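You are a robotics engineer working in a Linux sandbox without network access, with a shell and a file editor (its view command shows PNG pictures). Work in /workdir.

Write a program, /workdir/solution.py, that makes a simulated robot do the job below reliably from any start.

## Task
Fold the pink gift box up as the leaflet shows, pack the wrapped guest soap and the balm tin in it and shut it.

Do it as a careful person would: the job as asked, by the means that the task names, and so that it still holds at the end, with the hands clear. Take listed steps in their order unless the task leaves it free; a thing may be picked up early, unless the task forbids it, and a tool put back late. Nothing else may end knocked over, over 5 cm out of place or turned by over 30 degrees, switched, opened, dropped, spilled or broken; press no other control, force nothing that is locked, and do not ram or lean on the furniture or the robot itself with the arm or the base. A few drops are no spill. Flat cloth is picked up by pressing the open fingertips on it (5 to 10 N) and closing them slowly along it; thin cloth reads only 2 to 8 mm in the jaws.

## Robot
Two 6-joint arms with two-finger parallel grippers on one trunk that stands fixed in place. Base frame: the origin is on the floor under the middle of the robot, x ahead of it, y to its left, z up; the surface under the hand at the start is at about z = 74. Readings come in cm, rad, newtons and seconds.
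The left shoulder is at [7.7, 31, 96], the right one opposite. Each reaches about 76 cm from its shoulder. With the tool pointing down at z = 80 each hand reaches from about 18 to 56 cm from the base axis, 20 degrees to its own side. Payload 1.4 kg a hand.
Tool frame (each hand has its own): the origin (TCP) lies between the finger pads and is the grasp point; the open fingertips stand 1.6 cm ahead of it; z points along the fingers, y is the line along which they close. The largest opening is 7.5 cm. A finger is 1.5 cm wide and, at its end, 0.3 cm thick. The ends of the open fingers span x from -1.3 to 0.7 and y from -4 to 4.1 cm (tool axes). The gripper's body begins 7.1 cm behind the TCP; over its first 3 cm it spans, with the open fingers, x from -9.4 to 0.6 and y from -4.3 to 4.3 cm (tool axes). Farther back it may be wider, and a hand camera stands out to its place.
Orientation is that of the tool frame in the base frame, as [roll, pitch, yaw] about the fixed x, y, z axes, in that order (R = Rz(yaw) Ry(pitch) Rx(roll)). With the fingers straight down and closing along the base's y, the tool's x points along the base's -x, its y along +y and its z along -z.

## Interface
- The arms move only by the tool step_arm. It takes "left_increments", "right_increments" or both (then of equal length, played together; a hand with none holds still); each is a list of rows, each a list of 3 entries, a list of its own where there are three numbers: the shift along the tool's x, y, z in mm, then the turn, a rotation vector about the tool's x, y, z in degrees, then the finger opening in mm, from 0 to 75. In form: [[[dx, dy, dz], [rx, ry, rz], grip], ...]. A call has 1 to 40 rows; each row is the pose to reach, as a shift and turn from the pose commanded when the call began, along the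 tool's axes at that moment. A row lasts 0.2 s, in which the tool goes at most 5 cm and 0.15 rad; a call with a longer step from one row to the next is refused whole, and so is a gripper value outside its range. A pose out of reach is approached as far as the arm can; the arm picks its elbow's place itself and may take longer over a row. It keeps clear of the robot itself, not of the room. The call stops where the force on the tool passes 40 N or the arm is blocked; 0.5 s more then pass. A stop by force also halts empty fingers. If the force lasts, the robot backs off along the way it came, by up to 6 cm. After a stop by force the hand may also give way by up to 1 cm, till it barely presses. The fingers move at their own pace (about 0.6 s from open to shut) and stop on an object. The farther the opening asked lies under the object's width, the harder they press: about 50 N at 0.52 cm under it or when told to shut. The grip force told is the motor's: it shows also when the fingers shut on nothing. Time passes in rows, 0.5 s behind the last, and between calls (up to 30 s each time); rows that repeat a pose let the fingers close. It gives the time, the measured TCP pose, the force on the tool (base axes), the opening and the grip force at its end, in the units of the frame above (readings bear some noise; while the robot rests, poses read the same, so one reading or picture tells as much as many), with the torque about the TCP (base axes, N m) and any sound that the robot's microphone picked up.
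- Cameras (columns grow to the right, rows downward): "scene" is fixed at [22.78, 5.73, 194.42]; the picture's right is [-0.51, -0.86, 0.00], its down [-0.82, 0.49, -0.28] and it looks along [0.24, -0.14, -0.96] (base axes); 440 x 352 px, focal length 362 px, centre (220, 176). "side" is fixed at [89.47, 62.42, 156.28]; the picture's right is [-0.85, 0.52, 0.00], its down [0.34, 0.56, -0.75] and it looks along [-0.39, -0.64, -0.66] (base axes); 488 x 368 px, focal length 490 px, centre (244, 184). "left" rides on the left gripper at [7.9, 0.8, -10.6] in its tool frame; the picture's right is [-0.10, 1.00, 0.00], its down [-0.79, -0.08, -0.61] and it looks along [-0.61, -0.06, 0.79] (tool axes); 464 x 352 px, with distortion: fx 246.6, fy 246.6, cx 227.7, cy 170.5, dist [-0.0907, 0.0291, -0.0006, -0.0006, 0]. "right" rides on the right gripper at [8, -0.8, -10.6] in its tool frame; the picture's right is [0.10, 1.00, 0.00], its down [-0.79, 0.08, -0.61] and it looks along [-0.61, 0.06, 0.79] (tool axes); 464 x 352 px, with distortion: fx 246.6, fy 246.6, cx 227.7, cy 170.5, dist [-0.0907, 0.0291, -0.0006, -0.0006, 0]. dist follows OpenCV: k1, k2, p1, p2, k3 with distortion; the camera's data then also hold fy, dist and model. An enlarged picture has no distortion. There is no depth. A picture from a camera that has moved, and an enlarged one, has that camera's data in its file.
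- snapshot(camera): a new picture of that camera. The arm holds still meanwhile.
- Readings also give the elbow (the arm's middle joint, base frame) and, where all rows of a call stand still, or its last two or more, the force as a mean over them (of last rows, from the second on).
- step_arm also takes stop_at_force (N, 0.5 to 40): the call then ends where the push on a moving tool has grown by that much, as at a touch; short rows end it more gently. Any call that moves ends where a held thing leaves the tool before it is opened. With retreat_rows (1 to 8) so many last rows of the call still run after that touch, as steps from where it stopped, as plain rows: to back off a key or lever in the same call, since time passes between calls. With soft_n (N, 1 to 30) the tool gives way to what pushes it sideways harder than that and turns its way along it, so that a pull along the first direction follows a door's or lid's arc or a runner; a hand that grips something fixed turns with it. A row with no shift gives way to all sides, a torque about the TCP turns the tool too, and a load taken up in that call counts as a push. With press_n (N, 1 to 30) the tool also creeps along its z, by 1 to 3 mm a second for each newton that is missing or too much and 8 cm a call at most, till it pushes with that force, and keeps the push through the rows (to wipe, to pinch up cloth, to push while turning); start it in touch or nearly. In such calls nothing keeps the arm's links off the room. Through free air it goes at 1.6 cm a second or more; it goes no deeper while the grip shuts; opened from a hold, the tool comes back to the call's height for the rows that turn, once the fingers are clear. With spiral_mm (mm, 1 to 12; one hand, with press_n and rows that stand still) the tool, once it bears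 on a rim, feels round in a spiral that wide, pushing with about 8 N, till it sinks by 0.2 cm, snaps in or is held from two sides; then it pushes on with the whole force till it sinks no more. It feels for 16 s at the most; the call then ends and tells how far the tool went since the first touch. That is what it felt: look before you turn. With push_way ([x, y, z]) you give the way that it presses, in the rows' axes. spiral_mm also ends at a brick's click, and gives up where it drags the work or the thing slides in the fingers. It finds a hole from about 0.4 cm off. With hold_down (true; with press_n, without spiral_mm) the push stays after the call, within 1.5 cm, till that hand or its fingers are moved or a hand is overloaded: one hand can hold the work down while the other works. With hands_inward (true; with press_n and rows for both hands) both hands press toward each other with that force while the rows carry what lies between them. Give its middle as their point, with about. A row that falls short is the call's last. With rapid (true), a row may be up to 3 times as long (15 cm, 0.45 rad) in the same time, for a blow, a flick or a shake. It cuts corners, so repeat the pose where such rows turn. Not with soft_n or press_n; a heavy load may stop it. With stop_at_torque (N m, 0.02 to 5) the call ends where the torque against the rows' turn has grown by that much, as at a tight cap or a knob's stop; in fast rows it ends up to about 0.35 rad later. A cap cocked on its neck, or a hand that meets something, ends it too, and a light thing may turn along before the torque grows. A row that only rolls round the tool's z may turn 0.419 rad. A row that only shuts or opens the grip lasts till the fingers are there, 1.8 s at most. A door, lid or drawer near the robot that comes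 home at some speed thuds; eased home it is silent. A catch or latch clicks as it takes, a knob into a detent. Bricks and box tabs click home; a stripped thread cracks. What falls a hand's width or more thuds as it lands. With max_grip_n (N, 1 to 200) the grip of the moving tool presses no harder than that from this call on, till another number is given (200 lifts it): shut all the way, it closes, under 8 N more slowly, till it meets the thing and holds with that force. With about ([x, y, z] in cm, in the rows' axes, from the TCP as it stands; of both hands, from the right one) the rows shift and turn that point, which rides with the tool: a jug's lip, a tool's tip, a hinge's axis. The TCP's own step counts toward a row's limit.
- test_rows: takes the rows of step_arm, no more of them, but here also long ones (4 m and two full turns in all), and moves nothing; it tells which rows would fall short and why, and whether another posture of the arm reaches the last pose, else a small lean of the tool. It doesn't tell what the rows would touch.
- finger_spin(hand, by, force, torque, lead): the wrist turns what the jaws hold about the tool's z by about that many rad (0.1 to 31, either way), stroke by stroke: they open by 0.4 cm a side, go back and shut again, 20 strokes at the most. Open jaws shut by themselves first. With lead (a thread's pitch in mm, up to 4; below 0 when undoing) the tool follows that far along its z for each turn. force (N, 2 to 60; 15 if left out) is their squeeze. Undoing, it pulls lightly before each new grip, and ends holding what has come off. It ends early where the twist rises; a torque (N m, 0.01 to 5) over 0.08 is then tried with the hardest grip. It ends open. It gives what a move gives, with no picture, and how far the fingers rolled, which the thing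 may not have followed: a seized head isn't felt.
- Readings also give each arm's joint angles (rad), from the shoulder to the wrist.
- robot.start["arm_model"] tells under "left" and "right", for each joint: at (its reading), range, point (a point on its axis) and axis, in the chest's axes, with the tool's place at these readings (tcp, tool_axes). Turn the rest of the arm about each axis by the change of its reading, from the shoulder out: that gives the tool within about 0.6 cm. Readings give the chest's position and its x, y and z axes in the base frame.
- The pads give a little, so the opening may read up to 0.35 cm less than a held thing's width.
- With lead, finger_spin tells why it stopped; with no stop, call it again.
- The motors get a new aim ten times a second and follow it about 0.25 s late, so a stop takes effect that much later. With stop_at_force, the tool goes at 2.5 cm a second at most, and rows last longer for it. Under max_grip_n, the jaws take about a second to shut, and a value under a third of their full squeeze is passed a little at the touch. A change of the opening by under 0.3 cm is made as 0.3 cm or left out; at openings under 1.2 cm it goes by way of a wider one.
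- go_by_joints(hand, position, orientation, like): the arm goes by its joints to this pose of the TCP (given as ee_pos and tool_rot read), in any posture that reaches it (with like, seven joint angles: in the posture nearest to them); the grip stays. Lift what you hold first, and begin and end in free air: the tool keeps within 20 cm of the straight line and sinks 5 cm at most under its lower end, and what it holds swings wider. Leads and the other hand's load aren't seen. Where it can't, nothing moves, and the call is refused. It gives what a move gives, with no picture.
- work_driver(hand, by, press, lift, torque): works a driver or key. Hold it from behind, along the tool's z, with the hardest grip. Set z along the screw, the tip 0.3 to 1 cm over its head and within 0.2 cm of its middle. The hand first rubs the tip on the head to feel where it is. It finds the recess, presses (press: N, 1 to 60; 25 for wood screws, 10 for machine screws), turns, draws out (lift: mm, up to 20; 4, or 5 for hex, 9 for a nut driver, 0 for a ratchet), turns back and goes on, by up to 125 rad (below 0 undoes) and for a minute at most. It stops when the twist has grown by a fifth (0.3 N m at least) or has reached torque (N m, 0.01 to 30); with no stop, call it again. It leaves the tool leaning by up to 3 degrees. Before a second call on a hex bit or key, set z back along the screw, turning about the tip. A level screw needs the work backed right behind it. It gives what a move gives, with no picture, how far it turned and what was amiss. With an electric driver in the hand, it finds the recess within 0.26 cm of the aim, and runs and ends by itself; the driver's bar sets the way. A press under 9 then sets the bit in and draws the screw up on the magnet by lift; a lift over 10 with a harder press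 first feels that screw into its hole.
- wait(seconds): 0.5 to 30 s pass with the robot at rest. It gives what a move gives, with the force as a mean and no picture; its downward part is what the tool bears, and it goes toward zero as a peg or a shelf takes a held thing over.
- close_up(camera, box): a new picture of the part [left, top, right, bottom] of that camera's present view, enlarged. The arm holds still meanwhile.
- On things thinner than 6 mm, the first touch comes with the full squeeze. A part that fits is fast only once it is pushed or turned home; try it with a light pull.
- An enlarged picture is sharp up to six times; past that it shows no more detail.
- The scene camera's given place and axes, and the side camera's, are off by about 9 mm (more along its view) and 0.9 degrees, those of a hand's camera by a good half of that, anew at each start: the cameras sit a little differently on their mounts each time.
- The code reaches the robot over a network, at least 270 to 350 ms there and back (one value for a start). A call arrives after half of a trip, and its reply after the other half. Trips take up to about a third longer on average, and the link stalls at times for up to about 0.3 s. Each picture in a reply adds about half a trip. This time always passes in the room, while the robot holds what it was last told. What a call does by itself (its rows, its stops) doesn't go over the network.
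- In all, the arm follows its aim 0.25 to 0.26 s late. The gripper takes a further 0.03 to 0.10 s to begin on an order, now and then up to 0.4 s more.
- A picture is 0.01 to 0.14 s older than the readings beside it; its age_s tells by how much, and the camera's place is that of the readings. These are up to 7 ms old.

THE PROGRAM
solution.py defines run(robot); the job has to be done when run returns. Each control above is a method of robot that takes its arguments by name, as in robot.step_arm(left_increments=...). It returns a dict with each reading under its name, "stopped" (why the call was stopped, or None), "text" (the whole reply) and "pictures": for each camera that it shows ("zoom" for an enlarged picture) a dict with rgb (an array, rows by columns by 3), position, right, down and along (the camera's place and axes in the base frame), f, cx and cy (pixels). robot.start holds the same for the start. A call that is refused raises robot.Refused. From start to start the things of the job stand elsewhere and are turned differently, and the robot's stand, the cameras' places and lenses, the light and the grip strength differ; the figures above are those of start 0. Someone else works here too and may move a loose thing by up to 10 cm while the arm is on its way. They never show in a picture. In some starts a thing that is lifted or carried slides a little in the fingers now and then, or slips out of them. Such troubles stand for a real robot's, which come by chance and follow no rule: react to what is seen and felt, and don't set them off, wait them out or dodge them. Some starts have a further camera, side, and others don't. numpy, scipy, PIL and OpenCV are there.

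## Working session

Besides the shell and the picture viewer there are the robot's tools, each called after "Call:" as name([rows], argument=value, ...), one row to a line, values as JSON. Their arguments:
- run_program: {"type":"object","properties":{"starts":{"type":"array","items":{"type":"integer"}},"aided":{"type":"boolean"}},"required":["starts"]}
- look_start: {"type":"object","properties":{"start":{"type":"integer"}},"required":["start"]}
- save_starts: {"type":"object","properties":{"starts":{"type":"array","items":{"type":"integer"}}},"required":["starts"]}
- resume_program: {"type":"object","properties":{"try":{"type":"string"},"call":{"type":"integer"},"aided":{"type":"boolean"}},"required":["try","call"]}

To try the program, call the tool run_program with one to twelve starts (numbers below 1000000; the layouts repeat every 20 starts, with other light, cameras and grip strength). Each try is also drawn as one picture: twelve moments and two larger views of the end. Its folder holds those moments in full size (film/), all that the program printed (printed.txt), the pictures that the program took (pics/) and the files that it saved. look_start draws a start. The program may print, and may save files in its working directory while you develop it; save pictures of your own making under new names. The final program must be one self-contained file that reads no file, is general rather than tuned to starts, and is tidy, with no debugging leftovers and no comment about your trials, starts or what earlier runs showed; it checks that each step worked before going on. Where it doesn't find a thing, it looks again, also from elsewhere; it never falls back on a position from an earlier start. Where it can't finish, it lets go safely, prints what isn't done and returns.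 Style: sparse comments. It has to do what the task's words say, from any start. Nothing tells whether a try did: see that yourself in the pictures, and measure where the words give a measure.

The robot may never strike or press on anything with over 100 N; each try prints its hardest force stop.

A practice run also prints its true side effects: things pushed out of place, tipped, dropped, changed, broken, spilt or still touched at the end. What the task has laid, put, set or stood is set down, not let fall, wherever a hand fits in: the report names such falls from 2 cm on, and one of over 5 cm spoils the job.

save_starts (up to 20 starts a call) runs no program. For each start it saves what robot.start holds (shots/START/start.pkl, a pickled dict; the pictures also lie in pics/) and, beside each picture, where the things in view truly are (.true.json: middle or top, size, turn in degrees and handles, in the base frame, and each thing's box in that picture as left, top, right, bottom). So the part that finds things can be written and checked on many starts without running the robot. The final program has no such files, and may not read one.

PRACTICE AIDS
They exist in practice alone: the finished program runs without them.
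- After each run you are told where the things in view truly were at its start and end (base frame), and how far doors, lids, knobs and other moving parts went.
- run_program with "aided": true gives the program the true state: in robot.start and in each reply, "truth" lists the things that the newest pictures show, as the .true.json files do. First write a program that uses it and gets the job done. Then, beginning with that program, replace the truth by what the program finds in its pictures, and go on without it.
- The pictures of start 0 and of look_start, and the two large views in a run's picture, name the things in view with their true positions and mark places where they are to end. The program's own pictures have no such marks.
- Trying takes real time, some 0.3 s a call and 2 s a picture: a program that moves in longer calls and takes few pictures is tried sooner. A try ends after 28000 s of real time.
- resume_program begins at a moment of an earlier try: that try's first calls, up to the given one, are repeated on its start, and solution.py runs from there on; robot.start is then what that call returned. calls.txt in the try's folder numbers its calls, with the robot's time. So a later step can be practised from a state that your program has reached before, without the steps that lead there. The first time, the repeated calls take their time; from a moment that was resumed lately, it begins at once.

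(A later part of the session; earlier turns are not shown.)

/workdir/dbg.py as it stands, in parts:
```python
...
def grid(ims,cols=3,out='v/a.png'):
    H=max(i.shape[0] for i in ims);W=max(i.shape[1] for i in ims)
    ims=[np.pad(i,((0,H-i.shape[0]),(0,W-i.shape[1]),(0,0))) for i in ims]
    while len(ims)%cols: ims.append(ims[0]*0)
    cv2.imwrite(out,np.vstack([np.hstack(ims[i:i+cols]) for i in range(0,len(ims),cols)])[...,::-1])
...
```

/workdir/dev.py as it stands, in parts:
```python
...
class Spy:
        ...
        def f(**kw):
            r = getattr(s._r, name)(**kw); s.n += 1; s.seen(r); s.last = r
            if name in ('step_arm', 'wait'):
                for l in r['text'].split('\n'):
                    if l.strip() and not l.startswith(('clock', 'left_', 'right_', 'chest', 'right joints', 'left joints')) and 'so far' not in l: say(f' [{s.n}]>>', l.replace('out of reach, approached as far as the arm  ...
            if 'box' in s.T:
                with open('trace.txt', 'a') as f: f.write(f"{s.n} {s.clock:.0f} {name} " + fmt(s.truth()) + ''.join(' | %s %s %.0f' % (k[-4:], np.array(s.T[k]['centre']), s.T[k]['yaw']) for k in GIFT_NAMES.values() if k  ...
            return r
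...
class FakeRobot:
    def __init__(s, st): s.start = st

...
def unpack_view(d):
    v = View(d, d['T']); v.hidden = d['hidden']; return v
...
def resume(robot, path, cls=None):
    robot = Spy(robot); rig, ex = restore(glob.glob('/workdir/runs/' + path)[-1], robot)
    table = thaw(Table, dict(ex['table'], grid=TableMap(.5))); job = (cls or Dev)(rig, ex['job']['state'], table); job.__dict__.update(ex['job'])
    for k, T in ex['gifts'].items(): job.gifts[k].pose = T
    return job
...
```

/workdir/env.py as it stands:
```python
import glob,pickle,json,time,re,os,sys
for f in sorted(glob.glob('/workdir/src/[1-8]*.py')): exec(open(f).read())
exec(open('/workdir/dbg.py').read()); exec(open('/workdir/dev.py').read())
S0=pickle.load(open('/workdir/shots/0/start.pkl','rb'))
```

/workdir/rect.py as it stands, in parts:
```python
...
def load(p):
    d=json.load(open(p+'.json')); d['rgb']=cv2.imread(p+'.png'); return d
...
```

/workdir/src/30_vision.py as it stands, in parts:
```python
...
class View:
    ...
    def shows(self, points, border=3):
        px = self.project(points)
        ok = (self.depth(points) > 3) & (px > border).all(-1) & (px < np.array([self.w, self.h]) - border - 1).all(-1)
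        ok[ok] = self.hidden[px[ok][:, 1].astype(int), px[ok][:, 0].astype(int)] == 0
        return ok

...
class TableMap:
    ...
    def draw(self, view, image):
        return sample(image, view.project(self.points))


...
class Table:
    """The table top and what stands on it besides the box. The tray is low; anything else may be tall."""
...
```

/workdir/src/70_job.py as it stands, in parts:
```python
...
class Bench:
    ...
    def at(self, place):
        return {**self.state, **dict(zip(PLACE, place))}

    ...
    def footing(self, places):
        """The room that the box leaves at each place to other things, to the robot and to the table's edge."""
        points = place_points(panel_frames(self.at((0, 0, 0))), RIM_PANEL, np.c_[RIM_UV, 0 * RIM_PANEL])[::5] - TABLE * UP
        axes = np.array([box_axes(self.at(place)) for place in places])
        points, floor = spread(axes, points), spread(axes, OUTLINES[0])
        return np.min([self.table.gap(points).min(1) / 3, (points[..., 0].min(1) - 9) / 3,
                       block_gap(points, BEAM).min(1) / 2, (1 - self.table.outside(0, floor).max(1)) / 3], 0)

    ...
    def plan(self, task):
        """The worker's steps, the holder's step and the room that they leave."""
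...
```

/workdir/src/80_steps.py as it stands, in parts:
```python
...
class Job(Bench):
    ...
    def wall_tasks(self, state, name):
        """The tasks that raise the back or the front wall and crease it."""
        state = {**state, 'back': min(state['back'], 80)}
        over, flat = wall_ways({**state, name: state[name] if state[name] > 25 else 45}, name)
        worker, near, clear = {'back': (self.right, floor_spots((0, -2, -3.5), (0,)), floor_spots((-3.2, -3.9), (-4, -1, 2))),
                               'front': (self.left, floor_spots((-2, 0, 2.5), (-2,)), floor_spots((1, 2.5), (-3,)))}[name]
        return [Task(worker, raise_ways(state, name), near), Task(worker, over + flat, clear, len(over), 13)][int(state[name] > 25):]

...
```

Call:
run_program(starts=[0,6,8,17], aided=true)

```text
start 0: the program ran to its end; ended at 1253 s after 562 calls; force stops 0; side effects: none; picture: runs/073_start0/film.png
truly, at the start (base frame, cm): pink gift box middle [34.4, -16.0, 74.1], turned -79.0 degrees; wrapped guest soap middle [47.0, 21.3, 75.4], turned -112.0 degrees; pink gift box inside top [34.8, -15.9, 74.3], turned -79.0 degrees; balm tin middle [43.5, 12.5, 75.3], turned -112.0 degrees; pink gift box back wall middle [43.3, -14.3, 74.1], turned to -0.0 degrees (shut 90.0, open 0.0); pink gift box front wall middle [25.5, -17.7, 74.1], turned to 0.0 degrees (shut 90.0, open 0.0); pink gift box right outer wall middle [36.7, -28.0, 74.1], turned to -0.0 degrees (shut 90.0, open 0.0); pink gift box right back ear middle [45.2, -25.1, 74.1], turned to 0.0 degrees (shut 90.0, open 0.0); pink gift box left outer wall middle [32.1, -3.9, 74.1], turned to -0.0 degrees (shut 90.0, open 0.0); pink gift box left back ear middle [41.1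, -3.5, 74.1], turned to 0.0 degrees (shut 90.0, open 0.0); pink gift box right front ear middle [27.7, -28.5, 74.1], turned to -0.0 degrees (shut 90.0, open 0.0); pink gift box right wall top middle [37.4, -31.7, 74.1], turned to 0.0 degrees (shut 90.0, open 0.0); pink gift box left front ear middle [23.6, -6.8, 74.1], turned to -0.0 degrees (shut 90.0, open 0.0); pink gift box lid middle [52.0, -12.6, 74.1], turned to -0.0 degrees (shut 90.0, open 0.0); pink gift box left wall top middle [31.4, -0.3, 74.1], turned to 0.0 degrees (shut 90.0, open 0.0); pink gift box right inner wall middle [38.1, -35.3, 74.1], turned to 0.0 degrees (shut 90.0, open 0.0)
truly, at the end (base frame, cm): pink gift box middle [38.8, -18.6, 74.1], turned -91.0 degrees; wrapped guest soap middle [47.0, 21.3, 75.4], turned -112.0 degrees; pink gift box inside top [39.2, -18.6, 74.3], turned -91.0 degrees; balm tin middle [43.5, 12.5, 75.3], turned -112.0 degrees; pink gift box right lid wing middle [44.3, -28.9, 86.4], turned to 0.1 degrees (shut 90.0, open 0.0); pink gift box tuck flap middle [44.1, -18.6, 94.9], turned to 0.9 degrees (shut 90.0, open 0.0); pink gift box lid middle [44.4, -18.7, 86.4], turned to 3.6 degrees (shut 90.0, open 0.0); pink gift box left inner wall middle [38.9, -8.5, 81.9], turned to 39.8 degrees (shut 90.0, open 0.0); pink gift box right front ear middle [35.2, -26.8, 77.6], turned to 94.2 degrees (shut 90.0, open 0.0); pink gift box left lid wing middle [44.6, -8.4, 86.4], turned to -0.8 degrees (shut 90.0, open 0.0); pink gift box left wall top middle [39.0, -5.6, 79.8], turned to 56.5 degrees (shut 90.0, open 0.0); pink gift box right back ear middle [41.9, -27.4, 77.5], turned to 82.2 degrees (shut 90.0, open 0.0); pink gift box left front ear middle [35.4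, -9.8, 77.6], turned to 84.9 degrees (shut 90.0, open 0.0); pink gift box right wall top middle [38.5, -34.6, 74.2], turned to 0.9 degrees (shut 90.0, open 0.0); pink gift box right inner wall middle [38.5, -38.2, 74.3], turned to 0.9 degrees (shut 90.0, open 0.0); pink gift box right outer wall middle [38.6, -30.8, 74.2], turned to 0.3 degrees (shut 90.0, open 0.0)
truly, parts that move: pink gift box back wall turns from 90 (shut) to 0 (open) degrees: -0 at the start, -0 to 150.6 on the way, 88.3 at the end; pink gift box front wall turns from 90 (shut) to 0 (open) degrees: 0 at the start, 0 to 143.5 on the way, 84.7 at the end; pink gift box right outer wall turns from 90 (shut) to 0 (open) degrees: -0 at the start, -0 to 4.6 on the way, 0.3 at the end; pink gift box right back ear turns from 90 (shut) to 0 (open) degrees: 0 at the start, -38.2 to 158.8 on the way, 82.2 at the end; pink gift box left outer wall turns from 90 (shut) to 0 (open) degrees: -0 at the start, -0 to 90.8 on the way, 52.9 at the end; pink gift box left back ear turns from 90 (shut) to 0 (open) degrees: 0 at the start, -38.2 to 159.5 on the way, 85.5 at the end; pink gift box right front ear turns from 90 (shut) to 0 (open) degrees: -0 at the start, -15.3 to 172 on the way, 94.2 at the end; pink gift box right wall top turns from 90 (shut) to 0 (open) degrees: 0 at the start, -0.1 to 2.1 on the way, 0.9 at the end
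Trying again, as a move was cut short
FAILED roll side (innerL) did not work roll_side innerL t=1251 n=562 cpu=94 {('roll_side', 'innerL'): 4}

start 6: the program ran to its end; ended at 1213 s after 528 calls; force stops 0; side effects: none; picture: runs/073_start6/film.png
truly, at the start (base frame, cm): pink gift box middle [40.6, -14.0, 74.1], turned -119.0 degrees; wrapped guest soap middle [56.9, 24.0, 75.4], turned -146.0 degrees; pink gift box inside top [40.9, -14.2, 74.3], turned -119.0 degrees; balm tin middle [49.1, 18.8, 75.3], turned -146.0 degrees; pink gift box front wall middle [32.7, -9.5, 74.1], turned to 0.0 degrees (shut 90.0, open 0.0); pink gift box right front ear middle [27.4, -19.2, 74.1], turned to -0.0 degrees (shut 90.0, open 0.0); pink gift box right outer wall middle [34.5, -24.6, 74.1], turned to -0.0 degrees (shut 90.0, open 0.0); pink gift box left front ear middle [38.2, 0.0, 74.1], turned to -0.0 degrees (shut 90.0, open 0.0); pink gift box right wall top middle [32.7, -27.9, 74.1], turned to 0.0 degrees (shut 90.0, open 0.0); pink gift box left outer wall middle [46.6, -3.3, 74.1], turned to -0.0 degrees (shut 90.0, open 0.0); pink gift box right inner wall middle [30.9, -31.1, 74.1], turned to 0.0 degrees (shut 90.0, open 0.0); pink gift box back wall middle [48.5, -18.4, 74.1], turned to -0.0 degrees (shut 90.0, open 0.0); pink gift box right back ear middle [42.9, -27.9, 74.1], turned to 0.0 degrees (shut 90.0, open 0.0); pink gift box left wall top middle [48.4, -0.1, 74.1], turned to 0.0 degrees (shut 90.0, open 0.0); pink gift box left back ear middle [53.7, -8.8, 74.1], turned to 0.0 degrees (shut 90.0, open 0.0); pink gift box left inner wall middle [50.2, 3.1, 74.1], turned to 0.0 degrees (shut 90.0, open 0.0)
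truly, at the end (base frame, cm): pink gift box middle [41.7, -14.7, 77.4], turned -72.0 degrees; wrapped guest soap middle [56.9, 24.0, 75.4], turned -146.0 degrees; pink gift box inside top [42.1, -14.6, 77.3], turned -72.0 degrees; balm tin middle [49.1, 18.8, 75.3], turned -146.0 degrees; pink gift box front wall middle [38.8, -15.7, 83.6], turned to 84.5 degrees (shut 90.0, open 0.0); pink gift box left inner wall middle [41.7, 1.0, 84.5], turned to 22.0 degrees (shut 90.0, open 0.0); pink gift box right front ear middle [43.3, -22.6, 82.3], turned to 101.8 degrees (shut 90.0, open 0.0); pink gift box left wall top middle [40.3, -0.9, 81.7], turned to 1.4 degrees (shut 90.0, open 0.0); pink gift box left front ear middle [38.1, -6.7, 82.2], turned to 84.1 degrees (shut 90.0, open 0.0); bamboo tray middle [53.4, 21.7, 74.6], turned -146.0 degrees; pink gift box right outer wall middle [45.5, -26.4, 77.4], turned to 0.0 degrees (shut 90.0, open 0.0); pink gift box left outer wall middle [39.5, -3.7, 79.5], turned to 48.1 degrees (shut 90.0, open 0.0); pink gift box right wall top middle [46.7, -29.9, 77.4], turned to -0.1 degrees (shut 90.0, open 0.0); pink gift box right inner wall middle [47.9, -33.4, 77.5], turned to 0.1 degrees (shut 90.0, open 0.0); pink gift box left back ear middle [46.4, -3.9, 76.6], turned to 83.0 degrees (shut 90.0, open 0.0); pink gift box right back ear middle [52.0, -20.7, 76.7], turned to 79.8 degrees (shut 90.0, open 0.0)
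truly, parts that move: pink gift box front wall turns from 90 (shut) to 0 (open) degrees: 0 at the start, 0 to 145.3 on the way, 84.5 at the end; pink gift box right front ear turns from 90 (shut) to 0 (open) degrees: -0 at the start, -20.4 to 172 on the way, 101.8 at the end; pink gift box right outer wall turns from 90 (shut) to 0 (open) degrees: -0 at the start, -0.2 to 2.4 on the way, 0 at the end; pink gift box left front ear turns from 90 (shut) to 0 (open) degrees: -0 at the start, -20.4 to 162 on the way, 84.1 at the end; pink gift box right wall top turns from 90 (shut) to 0 (open) degrees: 0 at the start, -0.1 to 0.2 on the way, -0.1 at the end; pink gift box left outer wall turns from 90 (shut) to 0 (open) degrees: -0 at the start, -0 to 96 on the way, 48.1 at the end; pink gift box right inner wall turns from 90 (shut) to 0 (open) degrees: 0 at the start, -0.1 to 0.1 on the way, 0.1 at the end; pink gift box back wall turns from 90 (shut) to 0 (open) degrees: -0 at the start, -0 to 150.2 on the way, 34.8 at the end
Trying again, as a move was cut short
FAILED roll side (innerL) did not work roll_side innerL t=1212 n=528 cpu=78 {('roll_side', 'innerL'): 4}

start 8: the program ran to its end; ended at 1436 s after 619 calls; force stops 0; side effects: none; picture: runs/073_start8/film.png
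truly, at the start (base frame, cm): pink gift box middle [27.4, 1.2, 74.1], turned -73.0 degrees; wrapped guest soap middle [36.4, 33.0, 75.4], turned -36.0 degrees; pink gift box inside top [27.8, 1.3, 74.3], turned -73.0 degrees; balm tin middle [44.0, 27.5, 75.3], turned -36.0 degrees; pink gift box front wall middle [18.8, -1.4, 74.1], turned to -0.0 degrees (shut 90.0, open 0.0); pink gift box back wall middle [36.1, 3.8, 74.1], turned to -0.0 degrees (shut 90.0, open 0.0); pink gift box right outer wall middle [30.9, -10.5, 74.1], turned to -0.0 degrees (shut 90.0, open 0.0); pink gift box left outer wall middle [23.9, 13.0, 74.1], turned to -0.0 degrees (shut 90.0, open 0.0); pink gift box right front ear middle [22.0, -11.9, 74.1], turned to -0.0 degrees (shut 90.0, open 0.0); pink gift box right back ear middle [39.1, -6.8, 74.1], turned to 0.0 degrees (shut 90.0, open 0.0); pink gift box left front ear middle [15.7, 9.2, 74.1], turned to -0.0 degrees (shut 90.0, open 0.0); pink gift box right wall top middle [32.0, -14.1, 74.1], turned to 0.0 degrees (shut 90.0, open 0.0); pink gift box left back ear middle [32.8, 14.3, 74.1], turned to 0.0 degrees (shut 90.0, open 0.0); pink gift box left wall top middle [22.8, 16.5, 74.1], turned to 0.0 degrees (shut 90.0, open 0.0); pink gift box lid middle [44.6, 6.4, 74.1], turned to -0.0 degrees (shut 90.0, open 0.0); pink gift box right inner wall middle [33.0, -17.6, 74.1], turned to 0.0 degrees (shut 90.0, open 0.0)
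truly, at the end (base frame, cm): pink gift box middle [27.3, -17.2, 79.7], turned -96.0 degrees; wrapped guest soap middle [36.4, 33.0, 75.4], turned -36.0 degrees; pink gift box inside top [27.5, -17.2, 79.4], turned -96.0 degrees; balm tin middle [44.0, 27.5, 75.3], turned -36.0 degrees; pink gift box right front ear middle [29.5, -25.4, 83.7], turned to 102.8 degrees (shut 90.0, open 0.0); pink gift box right inner wall middle [25.7, -36.8, 79.8], turned to 1.3 degrees (shut 90.0, open 0.0); pink gift box right wall top middle [25.9, -33.1, 79.8], turned to 1.2 degrees (shut 90.0, open 0.0); pink gift box right outer wall middle [26.2, -29.4, 79.8], turned to 1.0 degrees (shut 90.0, open 0.0); pink gift box front wall middle [29.8, -17.4, 86.2], turned to 84.2 degrees (shut 90.0, open 0.0); pink gift box left front ear middle [31.1, -8.9, 83.7], turned to 87.9 degrees (shut 90.0, open 0.0); pink gift box left wall top middle [34.1, -4.6, 80.5], turned to 36.9 degrees (shut 90.0, open 0.0); pink gift box left outer wall middle [31.0, -6.5, 80.1], turned to 50.2 degrees (shut 90.0, open 0.0); pink gift box left inner wall middle [36.1, -7.5, 80.9], turned to 56.0 degrees (shut 90.0, open 0.0); pink gift box right back ear middle [30.5, -26.4, 76.6], turned to 81.1 degrees (shut 90.0, open 0.0); pink gift box left back ear middle [32.2, -8.9, 76.7], turned to 84.1 degrees (shut 90.0, open 0.0); pink gift box right lid wing middle [39.3, -28.7, 74.4], turned to -0.2 degrees (shut 90.0, open 0.0)
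truly, parts that move: pink gift box front wall turns from 90 (shut) to 0 (open) degrees: -0 at the start, -0 to 142.8 on the way, 84.2 at the end; pink gift box back wall turns from 90 (shut) to 0 (open) degrees: -0 at the start, -0 to 151.1 on the way, 84.6 at the end; pink gift box right outer wall turns from 90 (shut) to 0 (open) degrees: -0 at the start, -0 to 4.4 on the way, 1 at the end; pink gift box left outer wall turns from 90 (shut) to 0 (open) degrees: -0 at the start, -0.1 to 94.9 on the way, 50.2 at the end; pink gift box right front ear turns from 90 (shut) to 0 (open) degrees: -0 at the start, -13.9 to 172 on the way, 102.8 at the end; pink gift box right back ear turns from 90 (shut) to 0 (open) degrees: 0 at the start, -40.1 to 158 on the way, 81.1 at the end; pink gift box left front ear turns from 90 (shut) to 0 (open) degrees: -0 at the start, -13.9 to 169.7 on the way, 87.9 at the end; pink gift box right wall top turns from 90 (shut) to 0 (open) degrees: 0 at the start, 0 to 2.5 on the way, 1.2 at the end
Trying again, as a move was cut short
FAILED roll side (innerL) did not work roll_side innerL t=1434 n=619 cpu=113 {('fold_ear', 'front earL'): 2, ('raise_side', 'outerL'): 2, ('roll_side', 'innerL'): 4}

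start 17: the program ran to its end; ended at 776 s after 329 calls; force stops 0; side effects: none; picture: runs/073_start17/film.png
truly, at the start (base frame, cm): pink gift box middle [27.7, -22.4, 74.1], turned -54.0 degrees; wrapped guest soap middle [33.1, 11.9, 75.4], turned 133.0 degrees; pink gift box inside top [28.0, -22.1, 74.3], turned -54.0 degrees; balm tin middle [26.7, 18.8, 75.3], turned 133.0 degrees; bamboo tray middle [30.2, 15.0, 74.6], turned 133.0 degrees; pink gift box left lid wing middle [36.2, -3.6, 74.1], turned to 0.0 degrees (shut 90.0, open 0.0); pink gift box left back ear middle [28.5, -8.2, 74.1], turned to 0.0 degrees (shut 90.0, open 0.0); pink gift box right outer wall middle [34.9, -32.3, 74.1], turned to -0.0 degrees (shut 90.0, open 0.0); pink gift box front wall middle [20.4, -27.7, 74.1], turned to 0.0 degrees (shut 90.0, open 0.0); pink gift box right front ear middle [27.0, -36.5, 74.1], turned to -0.0 degrees (shut 90.0, open 0.0); pink gift box back wall middle [35.0, -17.1, 74.1], turned to -0.0 degrees (shut 90.0, open 0.0); pink gift box right wall top middle [37.1, -35.3, 74.1], turned to 0.0 degrees (shut 90.0, open 0.0); pink gift box right back ear middle [41.4, -26.0, 74.1], turned to 0.0 degrees (shut 90.0, open 0.0); pink gift box left inner wall middle [16.2, -6.5, 74.1], turned to 0.0 degrees (shut 90.0, open 0.0); pink gift box left wall top middle [18.3, -9.5, 74.1], turned to 0.0 degrees (shut 90.0, open 0.0); pink gift box right inner wall middle [39.3, -38.3, 74.1], turned to 0.0 degrees (shut 90.0, open 0.0)
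truly, at the end (base frame, cm): pink gift box middle [39.9, -26.7, 74.1], turned -148.0 degrees; wrapped guest soap middle [33.1, 11.9, 75.4], turned 133.0 degrees; pink gift box inside top [40.1, -27.1, 74.3], turned -148.0 degrees; balm tin middle [26.7, 18.8, 75.3], turned 133.0 degrees; pink gift box right lid wing middle [35.6, -39.2, 86.2], turned to 0.1 degrees (shut 90.0, open 0.0); pink gift box tuck flap middle [45.1, -35.1, 94.5], turned to 1.2 degrees (shut 90.0, open 0.0); pink gift box lid middle [44.2, -33.8, 86.2], turned to 2.3 degrees (shut 90.0, open 0.0); pink gift box right back ear middle [34.2, -38.4, 77.2], turned to -12.8 degrees (shut 90.0, open 0.0); pink gift box right inner wall middle [23.2, -37.1, 74.2], turned to 0.0 degrees (shut 90.0, open 0.0); pink gift box right wall top middle [26.3, -35.2, 74.2], turned to 0.2 degrees (shut 90.0, open 0.0); pink gift box right outer wall middle [29.5, -33.2, 74.2], turned to 0.1 degrees (shut 90.0, open 0.0); pink gift box right front ear middle [25.8, -25.0, 74.6], turned to 0.1 degrees (shut 90.0, open 0.0); pink gift box back wall middle [43.3, -32.2, 77.5], turned to 76.6 degrees (shut 90.0, open 0.0); pink gift box front wall middle [35.1, -19.1, 74.6], turned to 7.4 degrees (shut 90.0, open 0.0); pink gift box left lid wing middle [52.9, -28.4, 86.1], turned to 0.2 degrees (shut 90.0, open 0.0); bamboo tray middle [30.2, 15.0, 74.6], turned 133.0 degrees
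truly, parts that move: pink gift box left lid wing turns from 90 (shut) to 0 (open) degrees: 0 at the start, 0 to 0.3 on the way, 0.2 at the end; pink gift box left back ear turns from 90 (shut) to 0 (open) degrees: 0 at the start, -31.2 to 0.3 on the way, -12.8 at the end; pink gift box right outer wall turns from 90 (shut) to 0 (open) degrees: -0 at the start, -0 to 0.2 on the way, 0.1 at the end; pink gift box front wall turns from 90 (shut) to 0 (open) degrees: 0 at the start, 0 to 16.6 on the way, 7.4 at the end; pink gift box right front ear turns from 90 (shut) to 0 (open) degrees: -0 at the start, -0 to 0.1 on the way, 0.1 at the end; pink gift box back wall turns from 90 (shut) to 0 (open) degrees: -0 at the start, -0 to 148.6 on the way, 76.6 at the end; pink gift box right wall top turns from 90 (shut) to 0 (open) degrees: 0 at the start, 0 to 0.2 on the way, 0.2 at the end; pink gift box right back ear turns from 90 (shut) to 0 (open) degrees: 0 at the start, -31.2 to 0.1 on the way, -12.8 at the end
Trying again, as a move was cut short
FAILED raise wall (front) did not work raise_wall front t=774 n=329 cpu=102 {('raise_wall', 'front'): 4}
```

```bash
cd /workdir; for s in 0 17; do echo "== $s"; cat runs/073_start$s/log.txt | cut -c1-330; done
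```

```text
== 0
cal misfit 1.01 x=33.7 y=-16.6 yaw=9.6 gauge [-0.4   0.12 -0.    0.    0.   -0.02]
# raise_wall back drag [  35.  -15. -100.] 
  => y=-21.5 yaw=-8.0 [n56 t119]
drag [  35.  -15. -100.] 
  => x=36.2 yaw=-40.7 [n69 t155]
drag [  35.  -15. -100.] 
  => y=-22.6 yaw=-57.5 [n83 t191]
drag [  35.  -15. -100.] 
  => x=34.7 y=-16.6 yaw=-86.5 [n97 t221]
room [0.8 2.3 2.  0.5] [1.2 3.2 2.  2.2] 0 0 0 -0 0 0 -0 -0 -0 -0 -0 -0 -0 0 1 2 6 19 38 59 80 101 75 46 45 
  => back=45 [n137 t305]
# crease_wall back room [1.3 1.7 2.  0.8] [1.3 3.8 0.8 0.4] 47 64 78 91 105 117 130 138 142 147 150 151 139 114 93 88 88 
  => back=88 beL=-17 beR=-17 y=-15.3 [n171 t384]
# raise_wall front drag [ 41. -19. -50.] 
  => back=81 x=39.0 y=-18.6 yaw=-61.7 [n186 t442]
room [1.1 1.8 1.7 1. ] [1.4 1.6 0.5 0.4] 0 0 0 -0 1 1 1 1 1 1 1 1 1 2 2 7 14 21 41 44 67 93 68 46 46 
  => front=46 y=-19.1 yaw=-64.0 [n224 t510]
# crease_wall front room [1.4 1.6 1.5 1. ] [1.3 0.6 0.4 0.3] 46 60 75 92 102 114 126 136 140 142 144 133 91 84 84 84 
  => front=84 feL=-3 feR=-3 x=40.6 y=-21.8 [n255 t573]
# fold_ear front earL carry [ 38. -21.   0.] 
  => back=77 x=38.5 y=-21.0 yaw=-1.5 [n269 t610]
room [1.9 0.8 1.2 0.9] [2.3 2.  1.4 1.3] 6 33 53 73 106 119 140 163 140 118 102 85 
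  => front=73 feL=85 [n296 t661]
# fold_ear back earL room [1.4 3.  1.  0.9] [1.8 3.7 2.  1.6] -5 18 30 50 72 99 116 136 160 130 112 99 83 
  => back=71 beL=83 [n324 t713]
# fold_ear front earR room [1.4 1.4 2.  0.8] [1.  1.6 1.8 0.9] 6 25 52 82 104 124 145 170 138 117 104 89 
  => front=68 feR=89 [n348 t770]
# fold_ear back earR room [0.8 3.6 2.  0.7] [0.8 2.5 1.9 1.1] -6 10 34 41 69 104 122 136 159 138 117 101 83 
  => back=64 beR=83 [n373 t824]
# raise_side outerL carry [ 36. -27.   0.] 
  => front=85 back=67 x=36.2 y=-26.9 yaw=0.7 [n387 t863]
room [1.3 2.8 1.2 0.6] [2.9 1.5 1.4 1.6] 0 0 0 0 0 2 2 1 1 1 1 1 1 1 2 3 6 15 36 60 79 91 73 45 45 
  => oL=45 tL=3 [n426 t936]
# roll_side innerL room [0.4 0.5 2.  0.3] [1.4 3.4 1.6 2.9] 45/3/1 45/3/1 45/3/1 42/3/1 42/3/1 42/3/1 42/3/1 26/4/4 27/8/8 34/6/5 34/6/5 34/6/5 34/6/5 34/6/5 34/6/5 34/6/5 34/6/5 35/6/5 
  => front=74 back=82 oL=36 tL=6 iL=5 x=35.0 y=-23.5 yaw=2.8 [n471 t1034]
# roll_side innerL room [ 0.7  0.5  1.4 -0.8] [1.4 3.1 1.8 2.9] 37/6/5 37/6/5 37/6/5 37/6/5 37/6/5 37/6/5 37/6/5 40/6/5 71/7/6 90/18/15 90/37/21 90/70/19 90/95/18 90/99/31 90/99/42 90/99/55  [496]>> stopped in row 1 (left hand): the held thing left the tool 90/88/75 
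  !! back off 
  => front=85 back=85 oL=51 tL=56 iL=40 feR=103 iR=2 x=33.4 y=-21.3 [n507 t1115]
# roll_side innerL carry [ 38. -21.   0.] 
  => x=37.5 yaw=-0.1 [n521 t1158]
room [1.1 1.5 2.  0.7] [1.5 3.7 1.3 2.9] 50/56/39 50/56/39 50/56/39 50/56/39 50/56/39 50/56/39 50/56/39 49/56/39 49/56/39 65/69/42 72/68/43 76/67/44 77/66/45 78/66/45 78/65/46 78/64/47 78/64/48 78/63/49 
  => back=88 lid=4 beL=86 oL=53 feR=94 x=38.0 y=-19.3 yaw=-2.2 [n562 t1251]
# roll_side innerL 
== 17
cal misfit 1.14 x=25.7 y=-22.4 yaw=36.4 gauge [-2.18 -0.23  0.    0.    0.    0.01]
# raise_wall back drag [  37.  -18. -100.] 
  => x=27.7 y=-26.1 yaw=3.9 [n52 t103]
drag [  37.  -18. -100.] 
  => x=28.9 y=-25.8 yaw=-27.5 [n64 t137]
drag [  37.  -18. -100.] 
  => x=30.6 y=-26.7 yaw=-44.5 [n77 t170]
drag [  37.  -18. -100.] 
  => x=33.3 y=-25.6 yaw=-59.8 [n88 t202]
drag [  37.  -18. -100.] 
  => x=35.5 y=-19.2 yaw=-86.4 [n101 t229]
drag [  37.  -18. -100.] 
  => x=36.0 y=-18.4 yaw=-92.9 [n113 t262]
room [1.1 1.8 2.  0.5] [0.8 2.4 1.4 1.4] -0 -0 -0 -0 0 0 0 -0 -0 -0 -0 -0 -0 0 0 2 6 18 36 57 78 100 74 44 44 
  => back=44 lid=3 [n153 t342]
# crease_wall back room [1.2 1.3 2.  1. ] [0.8 3.2 1.5 0.6] 44 61 76 88 103 114 125 136 141 146 148 149 135 107 87 87 87 
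  => back=87 beL=-13 beR=-13 y=-16.2 [n187 t414]
# raise_wall front drag [ 37. -25. -50.]  [190]>> right hand OOR: row 30 (row 30: the arm would meet the other arm; short by 3.2 cm and 0.07 rad)  [191]>> right hand OOR: row 19 (row 19: the arm can't take that pose from this posture; short by 0.6 cm and 0.017 rad) 
  => back=78 x=36.6 y=-23.6 yaw=-58.0 [n202 t480]
room [0.5 1.1 2.  1. ] [0.6 0.8 0.6 0. ] 0 0 0 0 1 1 1 1 1 1 1 1 1 1 2 4 17  [227]>> stopped in row 4 (left hand): the arm was blocked (hand on something outside) 6 
  !! back off 
  => front=7 x=37.2 y=-25.0 yaw=-62.5 [n235 t541]
# raise_wall front drag [ 37. -25. -50.] 
  => yaw=-56.1 [n247 t590]
room [0.1 1.2 2.  1. ] [0.6 0.8 0.6 0.3] 7 7 6 6 10 11 7 8 8 8 8 8 8 8 8 8 
  => x=37.6 y=-26.3 yaw=-60.8 [n276 t644]
# raise_wall front drag [ 37. -25. -50.] 
  => x=37.3 y=-25.6 yaw=-54.9 [n287 t686]
drag [ 37. -25. -50.] 
  => y=-25.2 yaw=-52.6 [n301 t722]
room [0.2 1.  2.  1. ] [0.7 0.9 0.5 0.4] 7 6 5 5 12 9 8 8 8 8 8 8 7 7 7 7 
  => x=37.9 y=-26.7 yaw=-57.6 [n329 t774]
# raise_wall front 
```

```bash
cd /workdir && for s in 6 8; do echo "== $s"; cat runs/073_start$s/log.txt | grep -v '^drag\|=> x=\|=> y=' | cut -c1-300 | awk '/raise_wall front/{p=1} p' | head -32; done
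```

```text
== 6
# raise_wall front drag [ 45. -13. -50.] 
  => back=80 x=43.9 y=-13.0 yaw=-61.0 [n148 t345]
room [1.  3.4 2.  1. ] [0.5 2.3 0.5 0.6] 0 0 0 0 1 1 1 1 1 1 1 1 1 2 2 6 16 23 41 43 67 91 70 45 45 
  => front=45 y=-13.3 yaw=-62.7 [n186 t419]
# crease_wall front room [1.5 3.7 1.1 1.1] [1.1 1.9 0.2 0.2] 45 60 75 93 103 114 127 137 142 145 145 137 103 85 85 85 
  => front=85 feL=-7 feR=-7 x=45.4 y=-15.8 yaw=-65.5 [n215 t488]
# fold_ear front earL carry [ 38. -21.   0.] 
  => back=78 x=38.6 y=-20.5 yaw=-0.5 [n228 t524]
room [1.7 0.8 2.  1.2] [1.5 3.7 1.7 1.5] 1 11 32 50 72 101 119 140 162 141 118 101 85 
  => front=74 feL=85 [n252 t574]
# fold_ear back earL room [1.6 3.  1.6 0.9] [1.8 3.8 1.9 1.6] -4 16 33 49 74 99 118 137 162 132 111 95 84 
  => back=71 beL=84 [n279 t633]
# fold_ear front earR room [0.9 1.3 2.  0.9] [0.9 2.9 1.7 1.4] 3 12 16 44 69 103 123 142 170 137 116 102 88 
  => front=69 feR=88 [n307 t699]
# fold_ear back earR room [0.7 3.7 2.  0.7] [0.9 2.4 1.6 1.1] -4 13 37 45 74 101 118 135 158 133 114 98 82 
  => back=65 beR=82 [n334 t759]
# raise_side outerL room [1.9 3.8 1.6 0.6] [2.4 1.6 1.7 1.3] 0 0 0 0 0 1 1 1 1 1 1 1 1 1 1 2 5 16 36 57 80 96 74 46 46 
  => oL=46 [n373 t838]
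# roll_side innerL carry [ 42. -21.  12.] 
  => front=86 back=70 x=41.2 y=-21.1 yaw=11.6 [n387 t872]
room [0.9 1.8 2.  0.3] [1.6 5.7 1.5 2.9] 45/1/1 45/1/1 43/1/1 43/1/1 43/1/1 43/1/1 43/1/1 46/-3/-4 62/-1/-1 90/-8/-8 91/-12/-14 91/-0/-1  [408]>> stopped in row 3 (left hand): the held thing left the tool 90/9/8 
  !! back off 
  => back=84 oL=48 feR=103 x=40.8 yaw=17.3 [n419 t952]
# roll_side innerL carry [ 38. -21.   0.] 
  => back=82 x=38.6 yaw=-0.5 [n433 t985]
room [0.6 1.5 2.  0.5] [1.5 4.  1.8 2.9] 47/1/1 45/1/1 45/1/1 45/1/1 45/1/1 45/1/1 45/1/1 48/-3/-4 65/-1/-2 89/-9/-8 90/-12/-13 90/-0/-0 90/10/10 90/14/18 90/-2/42 90/6/29 90/5/29 90/4/29 
  => back=35 lid=1 beL=87 oL=41 iL=20 feR=102 beR=80 x=37.1 y=5.4 yaw=-42.4 [n473 t1080]
# roll_side innerL carry [ 38. -21.   0.] 
  => back=33 beL=83 x=39.4 y=-4.0 yaw=-3.4 [n489 t1123]
room [ 1.8  1.6  1.5 -0.2] [1.5 3.3 2.  1.1] 41/0/20 41/0/20 41/0/20 41/0/20 41/0/20 41/0/20 41/0/20 41/0/20 49/0/20 51/0/20 50/0/20 53/1/21 58/2/22 58/2/22 59/2/22 56/2/22 54/2/22 55/2/22 
  => back=35 wL=1 oL=48 iL=22 x=41.8 y=-15.3 yaw=16.6 [n528 t1212]
# roll_side innerL 
== 8
# raise_wall front room [1.7 4.1 2.  1. ] [0.5 0.5 0.1 0.3] 0 0 0 0 1 1 1 1 1 1 1 1 1 2 2 4 12 23 37 41 56 79 57 38 38 
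  => front=38 back=82 y=-11.6 yaw=-95.2 [n198 t464]
# crease_wall front drag [ 41. -13. -62.] 
  => back=75 x=40.3 y=-12.8 yaw=-74.1 [n210 t502]
room [1.7 3.3 2.  0.9] [1.2 0.9 1.1 0.6] 37 59 73 87 100 113 124 136 140 143 143 133 91 84 84 84 
  => front=84 x=41.9 y=-15.6 yaw=-71.1 [n253 t607]
# fold_ear front earL carry [ 38. -21.   0.] 
room [2.7 1.2 2.  1.1] [2.2 2.  1.7 1.2] -1 30 33 35 23 24 25 25 25 25 22 19 
  => feL=16 x=40.2 y=-22.0 yaw=-13.5 [n291 t700]
# fold_ear front earL room [2.9 3.  2.  1. ] [2.5 4.8 1.2 1.2] 23 32 58 76 100 124 144 170 143 120 103 88 
  => front=74 feL=88 [n317 t750]
# fold_ear back earL carry [ 38. -21.   0.] 
  => front=84 x=39.2 y=-21.2 yaw=0.4 [n331 t788]
room [2.2 3.3 1.7 0.9] [1.4 4.  1.7 1.5] -6 13 30 48 72 98 118 138 163 132 112 97 84 
  => back=72 beL=84 [n356 t839]
# fold_ear front earR room [2.2 1.3 2.  1.5] [0.7 2.5 2.  1. ] -1 21 47 75 106 126 148 170 142 120 104 88 
  => front=74 feR=88 [n381 t893]
# fold_ear back earR room [0.7 3.9 2.  0.4] [0.7 3.6 1.9 1. ] -9 6 34 45 76 102 121 136 158 134 115 100 82 
  => back=65 beR=82 [n406 t947]
# raise_side outerL room [1.8 3.9 2.  0.6] [1.9 2.7 1.3 1.4] 0 0 0 0 1 3 2 1 1 1 1 1 1 1 3 3 6 15 36 58 80 95 74 46 46 
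  => oL=46 [n445 t1023]
# roll_side innerL room [ 0.4  1.5  1.2 -0.1] [1.5 4.1 1.7 2.9] 43/1/1 43/1/1 43/1/1 43/1/1 43/1/1 43/1/1 43/1/1 21/7/10 21/11/14 27/8/11 28/8/11 28/8/11 28/8/11 28/8/11 28/8/11 28/8/11 28/8/11 28/8/11 
  => front=84 back=84 beL=76 oL=30 tL=8 iL=11 x=37.5 y=-17.9 [n487 t1115]
# roll_side innerL room [ 1.1  1.   1.6 -0.2] [1.5 3.7 1.7 2.9] 30/8/11 30/8/11 30/8/11 30/8/11 30/8/11 30/8/11 30/8/11 12/7/9 20/7/9 20/7/9 20/7/9 20/7/9 20/7/9 20/7/9 20/7/9 20/7/9 20/7/9 20/7/9 
  => oL=21 tL=7 iL=9 feR=104 y=-15.3 yaw=3.7 [n528 t1205]
# raise_side outerL carry [ 38. -24.  12.] 
  => front=84 x=38.6 y=-23.7 yaw=12.4 [n542 t1248]
room [0.2 2.5 2.  0.6] [1.3 1.4 1.1 0.4] 4 -0 -0 -0 -0 12 12 18 28 46 62 78 90 71 42 42 
  => back=80 beL=84 oL=42 tL=11 iL=14 [n571 t1313]
# roll_side innerL carry [ 38. -21.   0.] 
room [ 1.   1.2  2.  -0.1] [1.5 4.  1.7 2.9] 42/11/13 42/11/13 40/11/13 40/11/13 40/11/13 40/11/13 40/11/13 46/11/13 74/11/13 90/20/22 90/49/34 90/65/35 90/66/52 90/66/66 90/68/78 90/67/91  [610]>> stopped in row 1 (left hand): the held thing left the tool 90/65/102 
  !! back off 
```

```bash
cd /workdir && cat > tr.py <<'E'
import sys,re,glob
run,a,b=sys.argv[1],int(sys.argv[2]),int(sys.argv[3]); keys=sys.argv[4].split(','); last=None
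for l in open(glob.glob(f'runs/{run}*')[-1]+'/trace.txt'):
    n=int(l.split()[0])
    if a<=n<=b:
        d={k.replace('front ear','fe').replace('back ear','be').strip():v for k,v in re.findall(r'((?:front ear|back ear)?[a-zA-Z]+)=(-?[\d.]+)',l)}
        cur=' '.join(d.get(k,'0') for k in keys)
        if cur!=last: print(f'{n}: {cur}',end=' | ')
        last=cur
print()
E
for r in "073_start0 426 471" "073_start8 445 487" "073_start6 387 410"; do python tr.py $r x,y,yaw,front,back,outerL; done; python - <<'E'
import glob,subprocess
print([f[-14:] for f in sorted(glob.glob('/workdir/runs/073_start6/pics/*.png'))[430:470]])
E
sed -n 385,410p runs/073_start6/calls.txt | tr '\n' ';'; cat runs/073_start6/pics/440_*.json | head -30 | tr -d ' \n'
```

```text
426: 37.2 -26.2 1.8 84 67 45 | 428: 37.2 -26.2 1.7 84 67 45 | 429: 37.2 -26.2 1.8 84 67 45 | 431: 37.2 -26.2 1.9 84 67 45 | 433: 37.6 -23.4 -3.0 84 73 45 | 434: 37.6 -23.4 -2.9 84 73 45 | 436: 37.5 -23.4 -2.0 84 73 45 | 437: 37.0 -23.1 0 84 73 42 | 438: 36.7 -23.0 1.5 84 73 42 | 440: 36.7 -23.0 1.5 84 89 42 | 441: 36.7 -23.0 1.7 84 89 42 | 442: 37.1 -23.6 0 84 89 24 | 444: 37.1 -23.6 0 84 89 23 | 445: 37.1 -23.6 0 84 89 26 | 446: 37.3 -23.6 -1.2 84 89 27 | 447: 37.3 -23.7 -1.5 84 89 34 | 448: 37.3 -23.7 -1.7 81 89 34 | 449: 37.3 -23.7 -1.5 80 85 34 | 451: 37.3 -23.7 -1.6 80 85 34 | 452: 37.3 -23.7 -1.7 80 85 34 | 453: 37.3 -23.7 -1.7 75 85 34 | 454: 37.3 -23.7 -1.5 72 85 34 | 455: 37.2 -23.6 -0.9 69 84 35 | 456: 36.3 -24.1 7.0 72 83 36 | 457: 36.0 -24.0 8.5 74 83 36 | 459: 36.0 -24.0 8.7 74 83 36 | 463: 35.9 -22.9 4.1 74 82 36 | 467: 35.9 -22.9 4.0 74 82 36 | 
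445: 39.2 -20.4 0 74 65 46 | 451: 39.8 -18.2 -9.3 81 65 43 | 453: 39.8 -18.1 -9.2 81 65 43 | 454: 39.4 -17.9 -7.3 81 65 43 | 455: 38.2 -17.3 -1.2 81 65 43 | 456: 38.1 -17.3 -1.1 81 65 43 | 458: 38.1 -17.3 -1.1 81 90 43 | 459: 38.1 -17.3 -1.0 81 90 43 | 460: 38.5 -17.9 -3.3 81 90 18 | 462: 38.5 -17.9 -3.3 81 90 21 | 463: 38.6 -17.9 -3.8 81 90 21 | 464: 38.6 -17.9 -3.8 81 90 27 | 465: 38.6 -17.9 -3.8 81 86 28 | 468: 38.6 -17.9 -3.8 80 86 28 | 469: 38.6 -17.9 -3.8 81 86 28 | 472: 38.6 -17.9 -3.8 78 86 28 | 473: 38.0 -18.4 1.1 82 85 29 | 474: 37.8 -18.3 1.9 82 85 29 | 476: 37.8 -18.3 2.2 83 85 29 | 477: 37.8 -18.3 1.9 83 85 29 | 478: 37.6 -18.3 3.2 85 84 29 | 480: 37.7 -17.3 0 84 84 30 | 
387: 41.2 -20.5 12.5 86 70 45 | 393: 40.9 -18.3 13.8 91 71 45 | 395: 40.9 -18.3 13.8 91 80 45 | 396: 40.9 -18.3 13.9 91 80 43 | 397: 40.8 -18.3 13.9 92 80 43 | 398: 40.8 -18.3 14.0 91 80 43 | 401: 40.8 -18.3 13.9 91 89 43 | 402: 40.9 -18.3 13.7 91 89 40 | 403: 40.9 -18.3 13.8 91 89 46 | 404: 40.9 -18.3 13.8 91 89 62 | 405: 40.9 -18.3 13.7 91 89 90 | 406: 41.0 -18.4 13.4 91 86 91 | 407: 41.0 -18.5 13.5 91 86 91 | 408: 40.5 -18.5 14.0 90 85 90 | 409: 40.6 -18.6 13.9 87 85 90 | 410: 40.1 -18.3 16.1 87 85 75 | 
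[]
385 872.6 s close_up;386 873.1 s snapshot;387 873.6 s snapshot;388 881.0 s step_arm;389 883.2 s step_arm;390 891.0 s step_arm;391 893.2 s step_arm;392 894.5 s step_arm;393 899.0 s step_arm;394 900.5 s step_arm;395 902.1 s step_arm;396 903.7 s step_arm;397 905.5 s step_arm;398 907.0 s step_arm;399 908.5 s step_arm;400 910.0 s step_arm;401 912.9 s step_arm;402 915.1 s step_arm;403 916.5 s step_arm;404 918.6 s step_arm;405 920.9 s step_arm;406 922.6 s step_arm;407 924.5 s step_arm;408 927.0 s step_arm;409 928.8 s step_arm;410 931.7 s step_arm;cat: 'runs/073_start6/pics/440_*.json': No such file or directory
```

```bash
cd /workdir && ls runs/073_start17/pics | wc -l; ls runs/073_start17/pics | tail -4; ls runs/073_start17/film; python tr.py 073_start17 205 276 x,y,yaw,front,back; grep -n "^22[4-8]" runs/073_start17/calls.txt
```

```text
142
374_left.json
374_left.png
375_right.json
375_right.png
00_0s.png
01_15s.png
02_52s.png
03_78s.png
04_110s.png
05_169s.png
06_213s.png
07_303s.png
08_383s.png
09_488s.png
10_704s.png
11_776s.png
205: 38.6 -23.6 -58.3 0 78 | 209: 38.6 -23.6 -58.2 0 78 | 213: 38.7 -24.0 -59.6 0 78 | 214: 38.8 -24.0 -59.7 0 78 | 215: 38.8 -24.1 -59.7 1 78 | 222: 38.9 -24.4 -60.7 0 78 | 223: 38.9 -24.4 -60.9 1 78 | 224: 38.9 -24.4 -60.9 2 78 | 225: 38.9 -24.4 -60.9 4 78 | 226: 39.1 -24.8 -62.4 17 78 | 227: 39.1 -24.9 -62.7 6 77 | 228: 39.2 -25.0 -63.0 10 77 | 229: 39.2 -25.0 -63.0 7 77 | 232: 39.2 -25.0 -62.9 7 77 | 236: 39.2 -25.0 -63.1 7 77 | 239: 39.2 -25.0 -63.0 7 77 | 241: 39.1 -24.9 -56.3 7 77 | 242: 39.1 -24.9 -56.5 7 77 | 248: 39.1 -24.9 -56.4 7 77 | 252: 39.1 -24.9 -56.3 7 77 | 255: 39.1 -24.9 -56.3 6 77 | 256: 39.2 -25.1 -56.9 6 77 | 257: 39.6 -26.3 -61.2 10 77 | 258: 39.6 -26.3 -61.2 11 77 | 259: 39.6 -26.3 -61.2 7 77 | 260: 39.6 -26.3 -61.2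 8 77 | 
224:224 522.2 s step_arm
225:225 524.0 s step_arm
226:226 525.4 s step_arm
227:227 527.7 s step_arm
228:228 529.5 s step_arm
```

```bash
cd /workdir && cat > t32.py <<'E'
exec(open('env.py').read())
ims=[]
for f in sorted(glob.glob(f'runs/{sys.argv[1]}/table.pkl')):
    d=pickle.load(open(f,'rb')); vs=[unpack_view(v) for v in d['views']]; t=Table(vs,d['blank']); v=vs[1]
    im=(t.grid.draw(v,v.rgb)*(.4+.6*v.shows(t.grid.points))[...,None]).astype(np.uint8)
    for m,c in zip(t.maps,((0,0,255),(0,255,0),(255,0,0))): im[abs(m)<.6]=c
    im=np.ascontiguousarray(im[::-1,::-1][10:190,30:290]); cv2.putText(im,f.split('/')[1],(3,14),0,.5,(255,255,0),1); ims.append(im)
grid(ims,min(5,len(ims)))
E
python t32.py '073*'; cat > t33.py <<'E'
exec(open('env.py').read())
j=resume(FakeRobot(S0),'073_start17/ck_0187.pkl')
for p in ((41,-13,-62),(41,-16,-62),(41,-19,-62),(39,-19,-50),(41,-19,-50),(39,-22,-62),(37,-25,-50),(39,-22,-74),(39,-19,-86)):
    print(p,'%.1f'%j.footing([p])[0],*[(lambda r:'%s %s'%(r[:-1].min(0).round(1),r[-1].round(1)))(j.plan(t)[2]) for t in j.wall_tasks(j.at(p),'front')])
E
python t33.py
```

```text
Traceback (most recent call last):
  File "/workdir/t33.py", line 2, in <module>
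    j=resume(FakeRobot(S0),'073_start17/ck_0187.pkl')
  File "<string>", line 124, in resume
  File "<string>", line 9, in __init__
AttributeError: 'FakeRobot' object has no attribute 'Refused'
```

View /workdir/v/a.png

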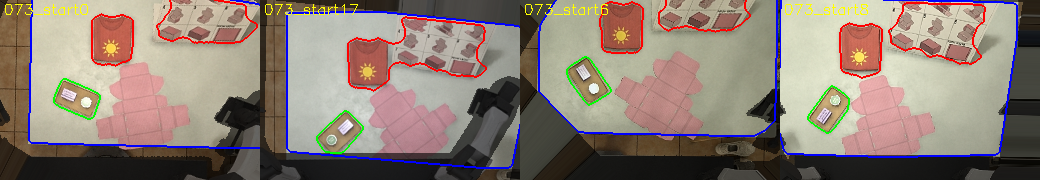

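```bash
cd /workdir && sed -i 's/    def __init__(s, st): s.start = st/    Refused = Exception\n    def __init__(s, st): s.start = st/' dev.py && python t33.py
```

```text
(41, -13, -62) -3.0 [1.7 2.5 0.4 1. ] [0.6 1.9 0.1 0.6] [1.6 2.4 1.1 1.1] [1.9 1.9 0.2 0.3]
(41, -16, -62) -2.6 [1.3 2.5 1.3 1. ] [0.7 1.2 0.1 0.8] [1.5 2.4 1.5 1.1] [1.9 1.9 0.2 0.3]
(41, -19, -62) -1.7 [1.2 1.2 2.  1. ] [ 0.6  3.8  1.5 -0.5] [1.1 2.4 2.  1.1] [1.9 2.4 0.2 0.3]
(39, -19, -50) -1.4 [1.4 1.2 0.9 1. ] [0.2 1.2 0.4 0.4] [1.4 1.  1.7 1. ] [1.2 1.2 0.4 0.6]
(41, -19, -50) -1.9 [1.2 1.5 1.9 1. ] [0.1 1.7 0.4 0.4] [1.3 1.6 2.  1. ] [1.2 1.8 0.4 0.6]
(39, -22, -62) -0.8 [0.6 1.3 2.  1. ] [-0.1 -0.1  0.1  0.2] [0.9 1.7 2.  1.1] [1.1 1.4 1.2 0.8]
(37, -25, -50) 0.2 [0.4 0.7 2.  1. ] [0.7 0.8 0.5 0.2] [0.9 1.2 2.  1. ] [ 0.8  0.7  0.1 -0.2]
(39, -22, -74) -0.1 [0.5 2.8 1.8 0.8] [ 0.8  2.3  0.5 -0.4] [0.9 3.1 1.8 1.2] [1.2 1.1 0.9 0.4]
(39, -19, -86) -0.1 [-0.8  3.8  1.1  1. ] [0.6 0.3 0.4 0.4] [1.1 3.5 1.9 1. ] [ 2.8  2.4 -0.1 -0.3]
```

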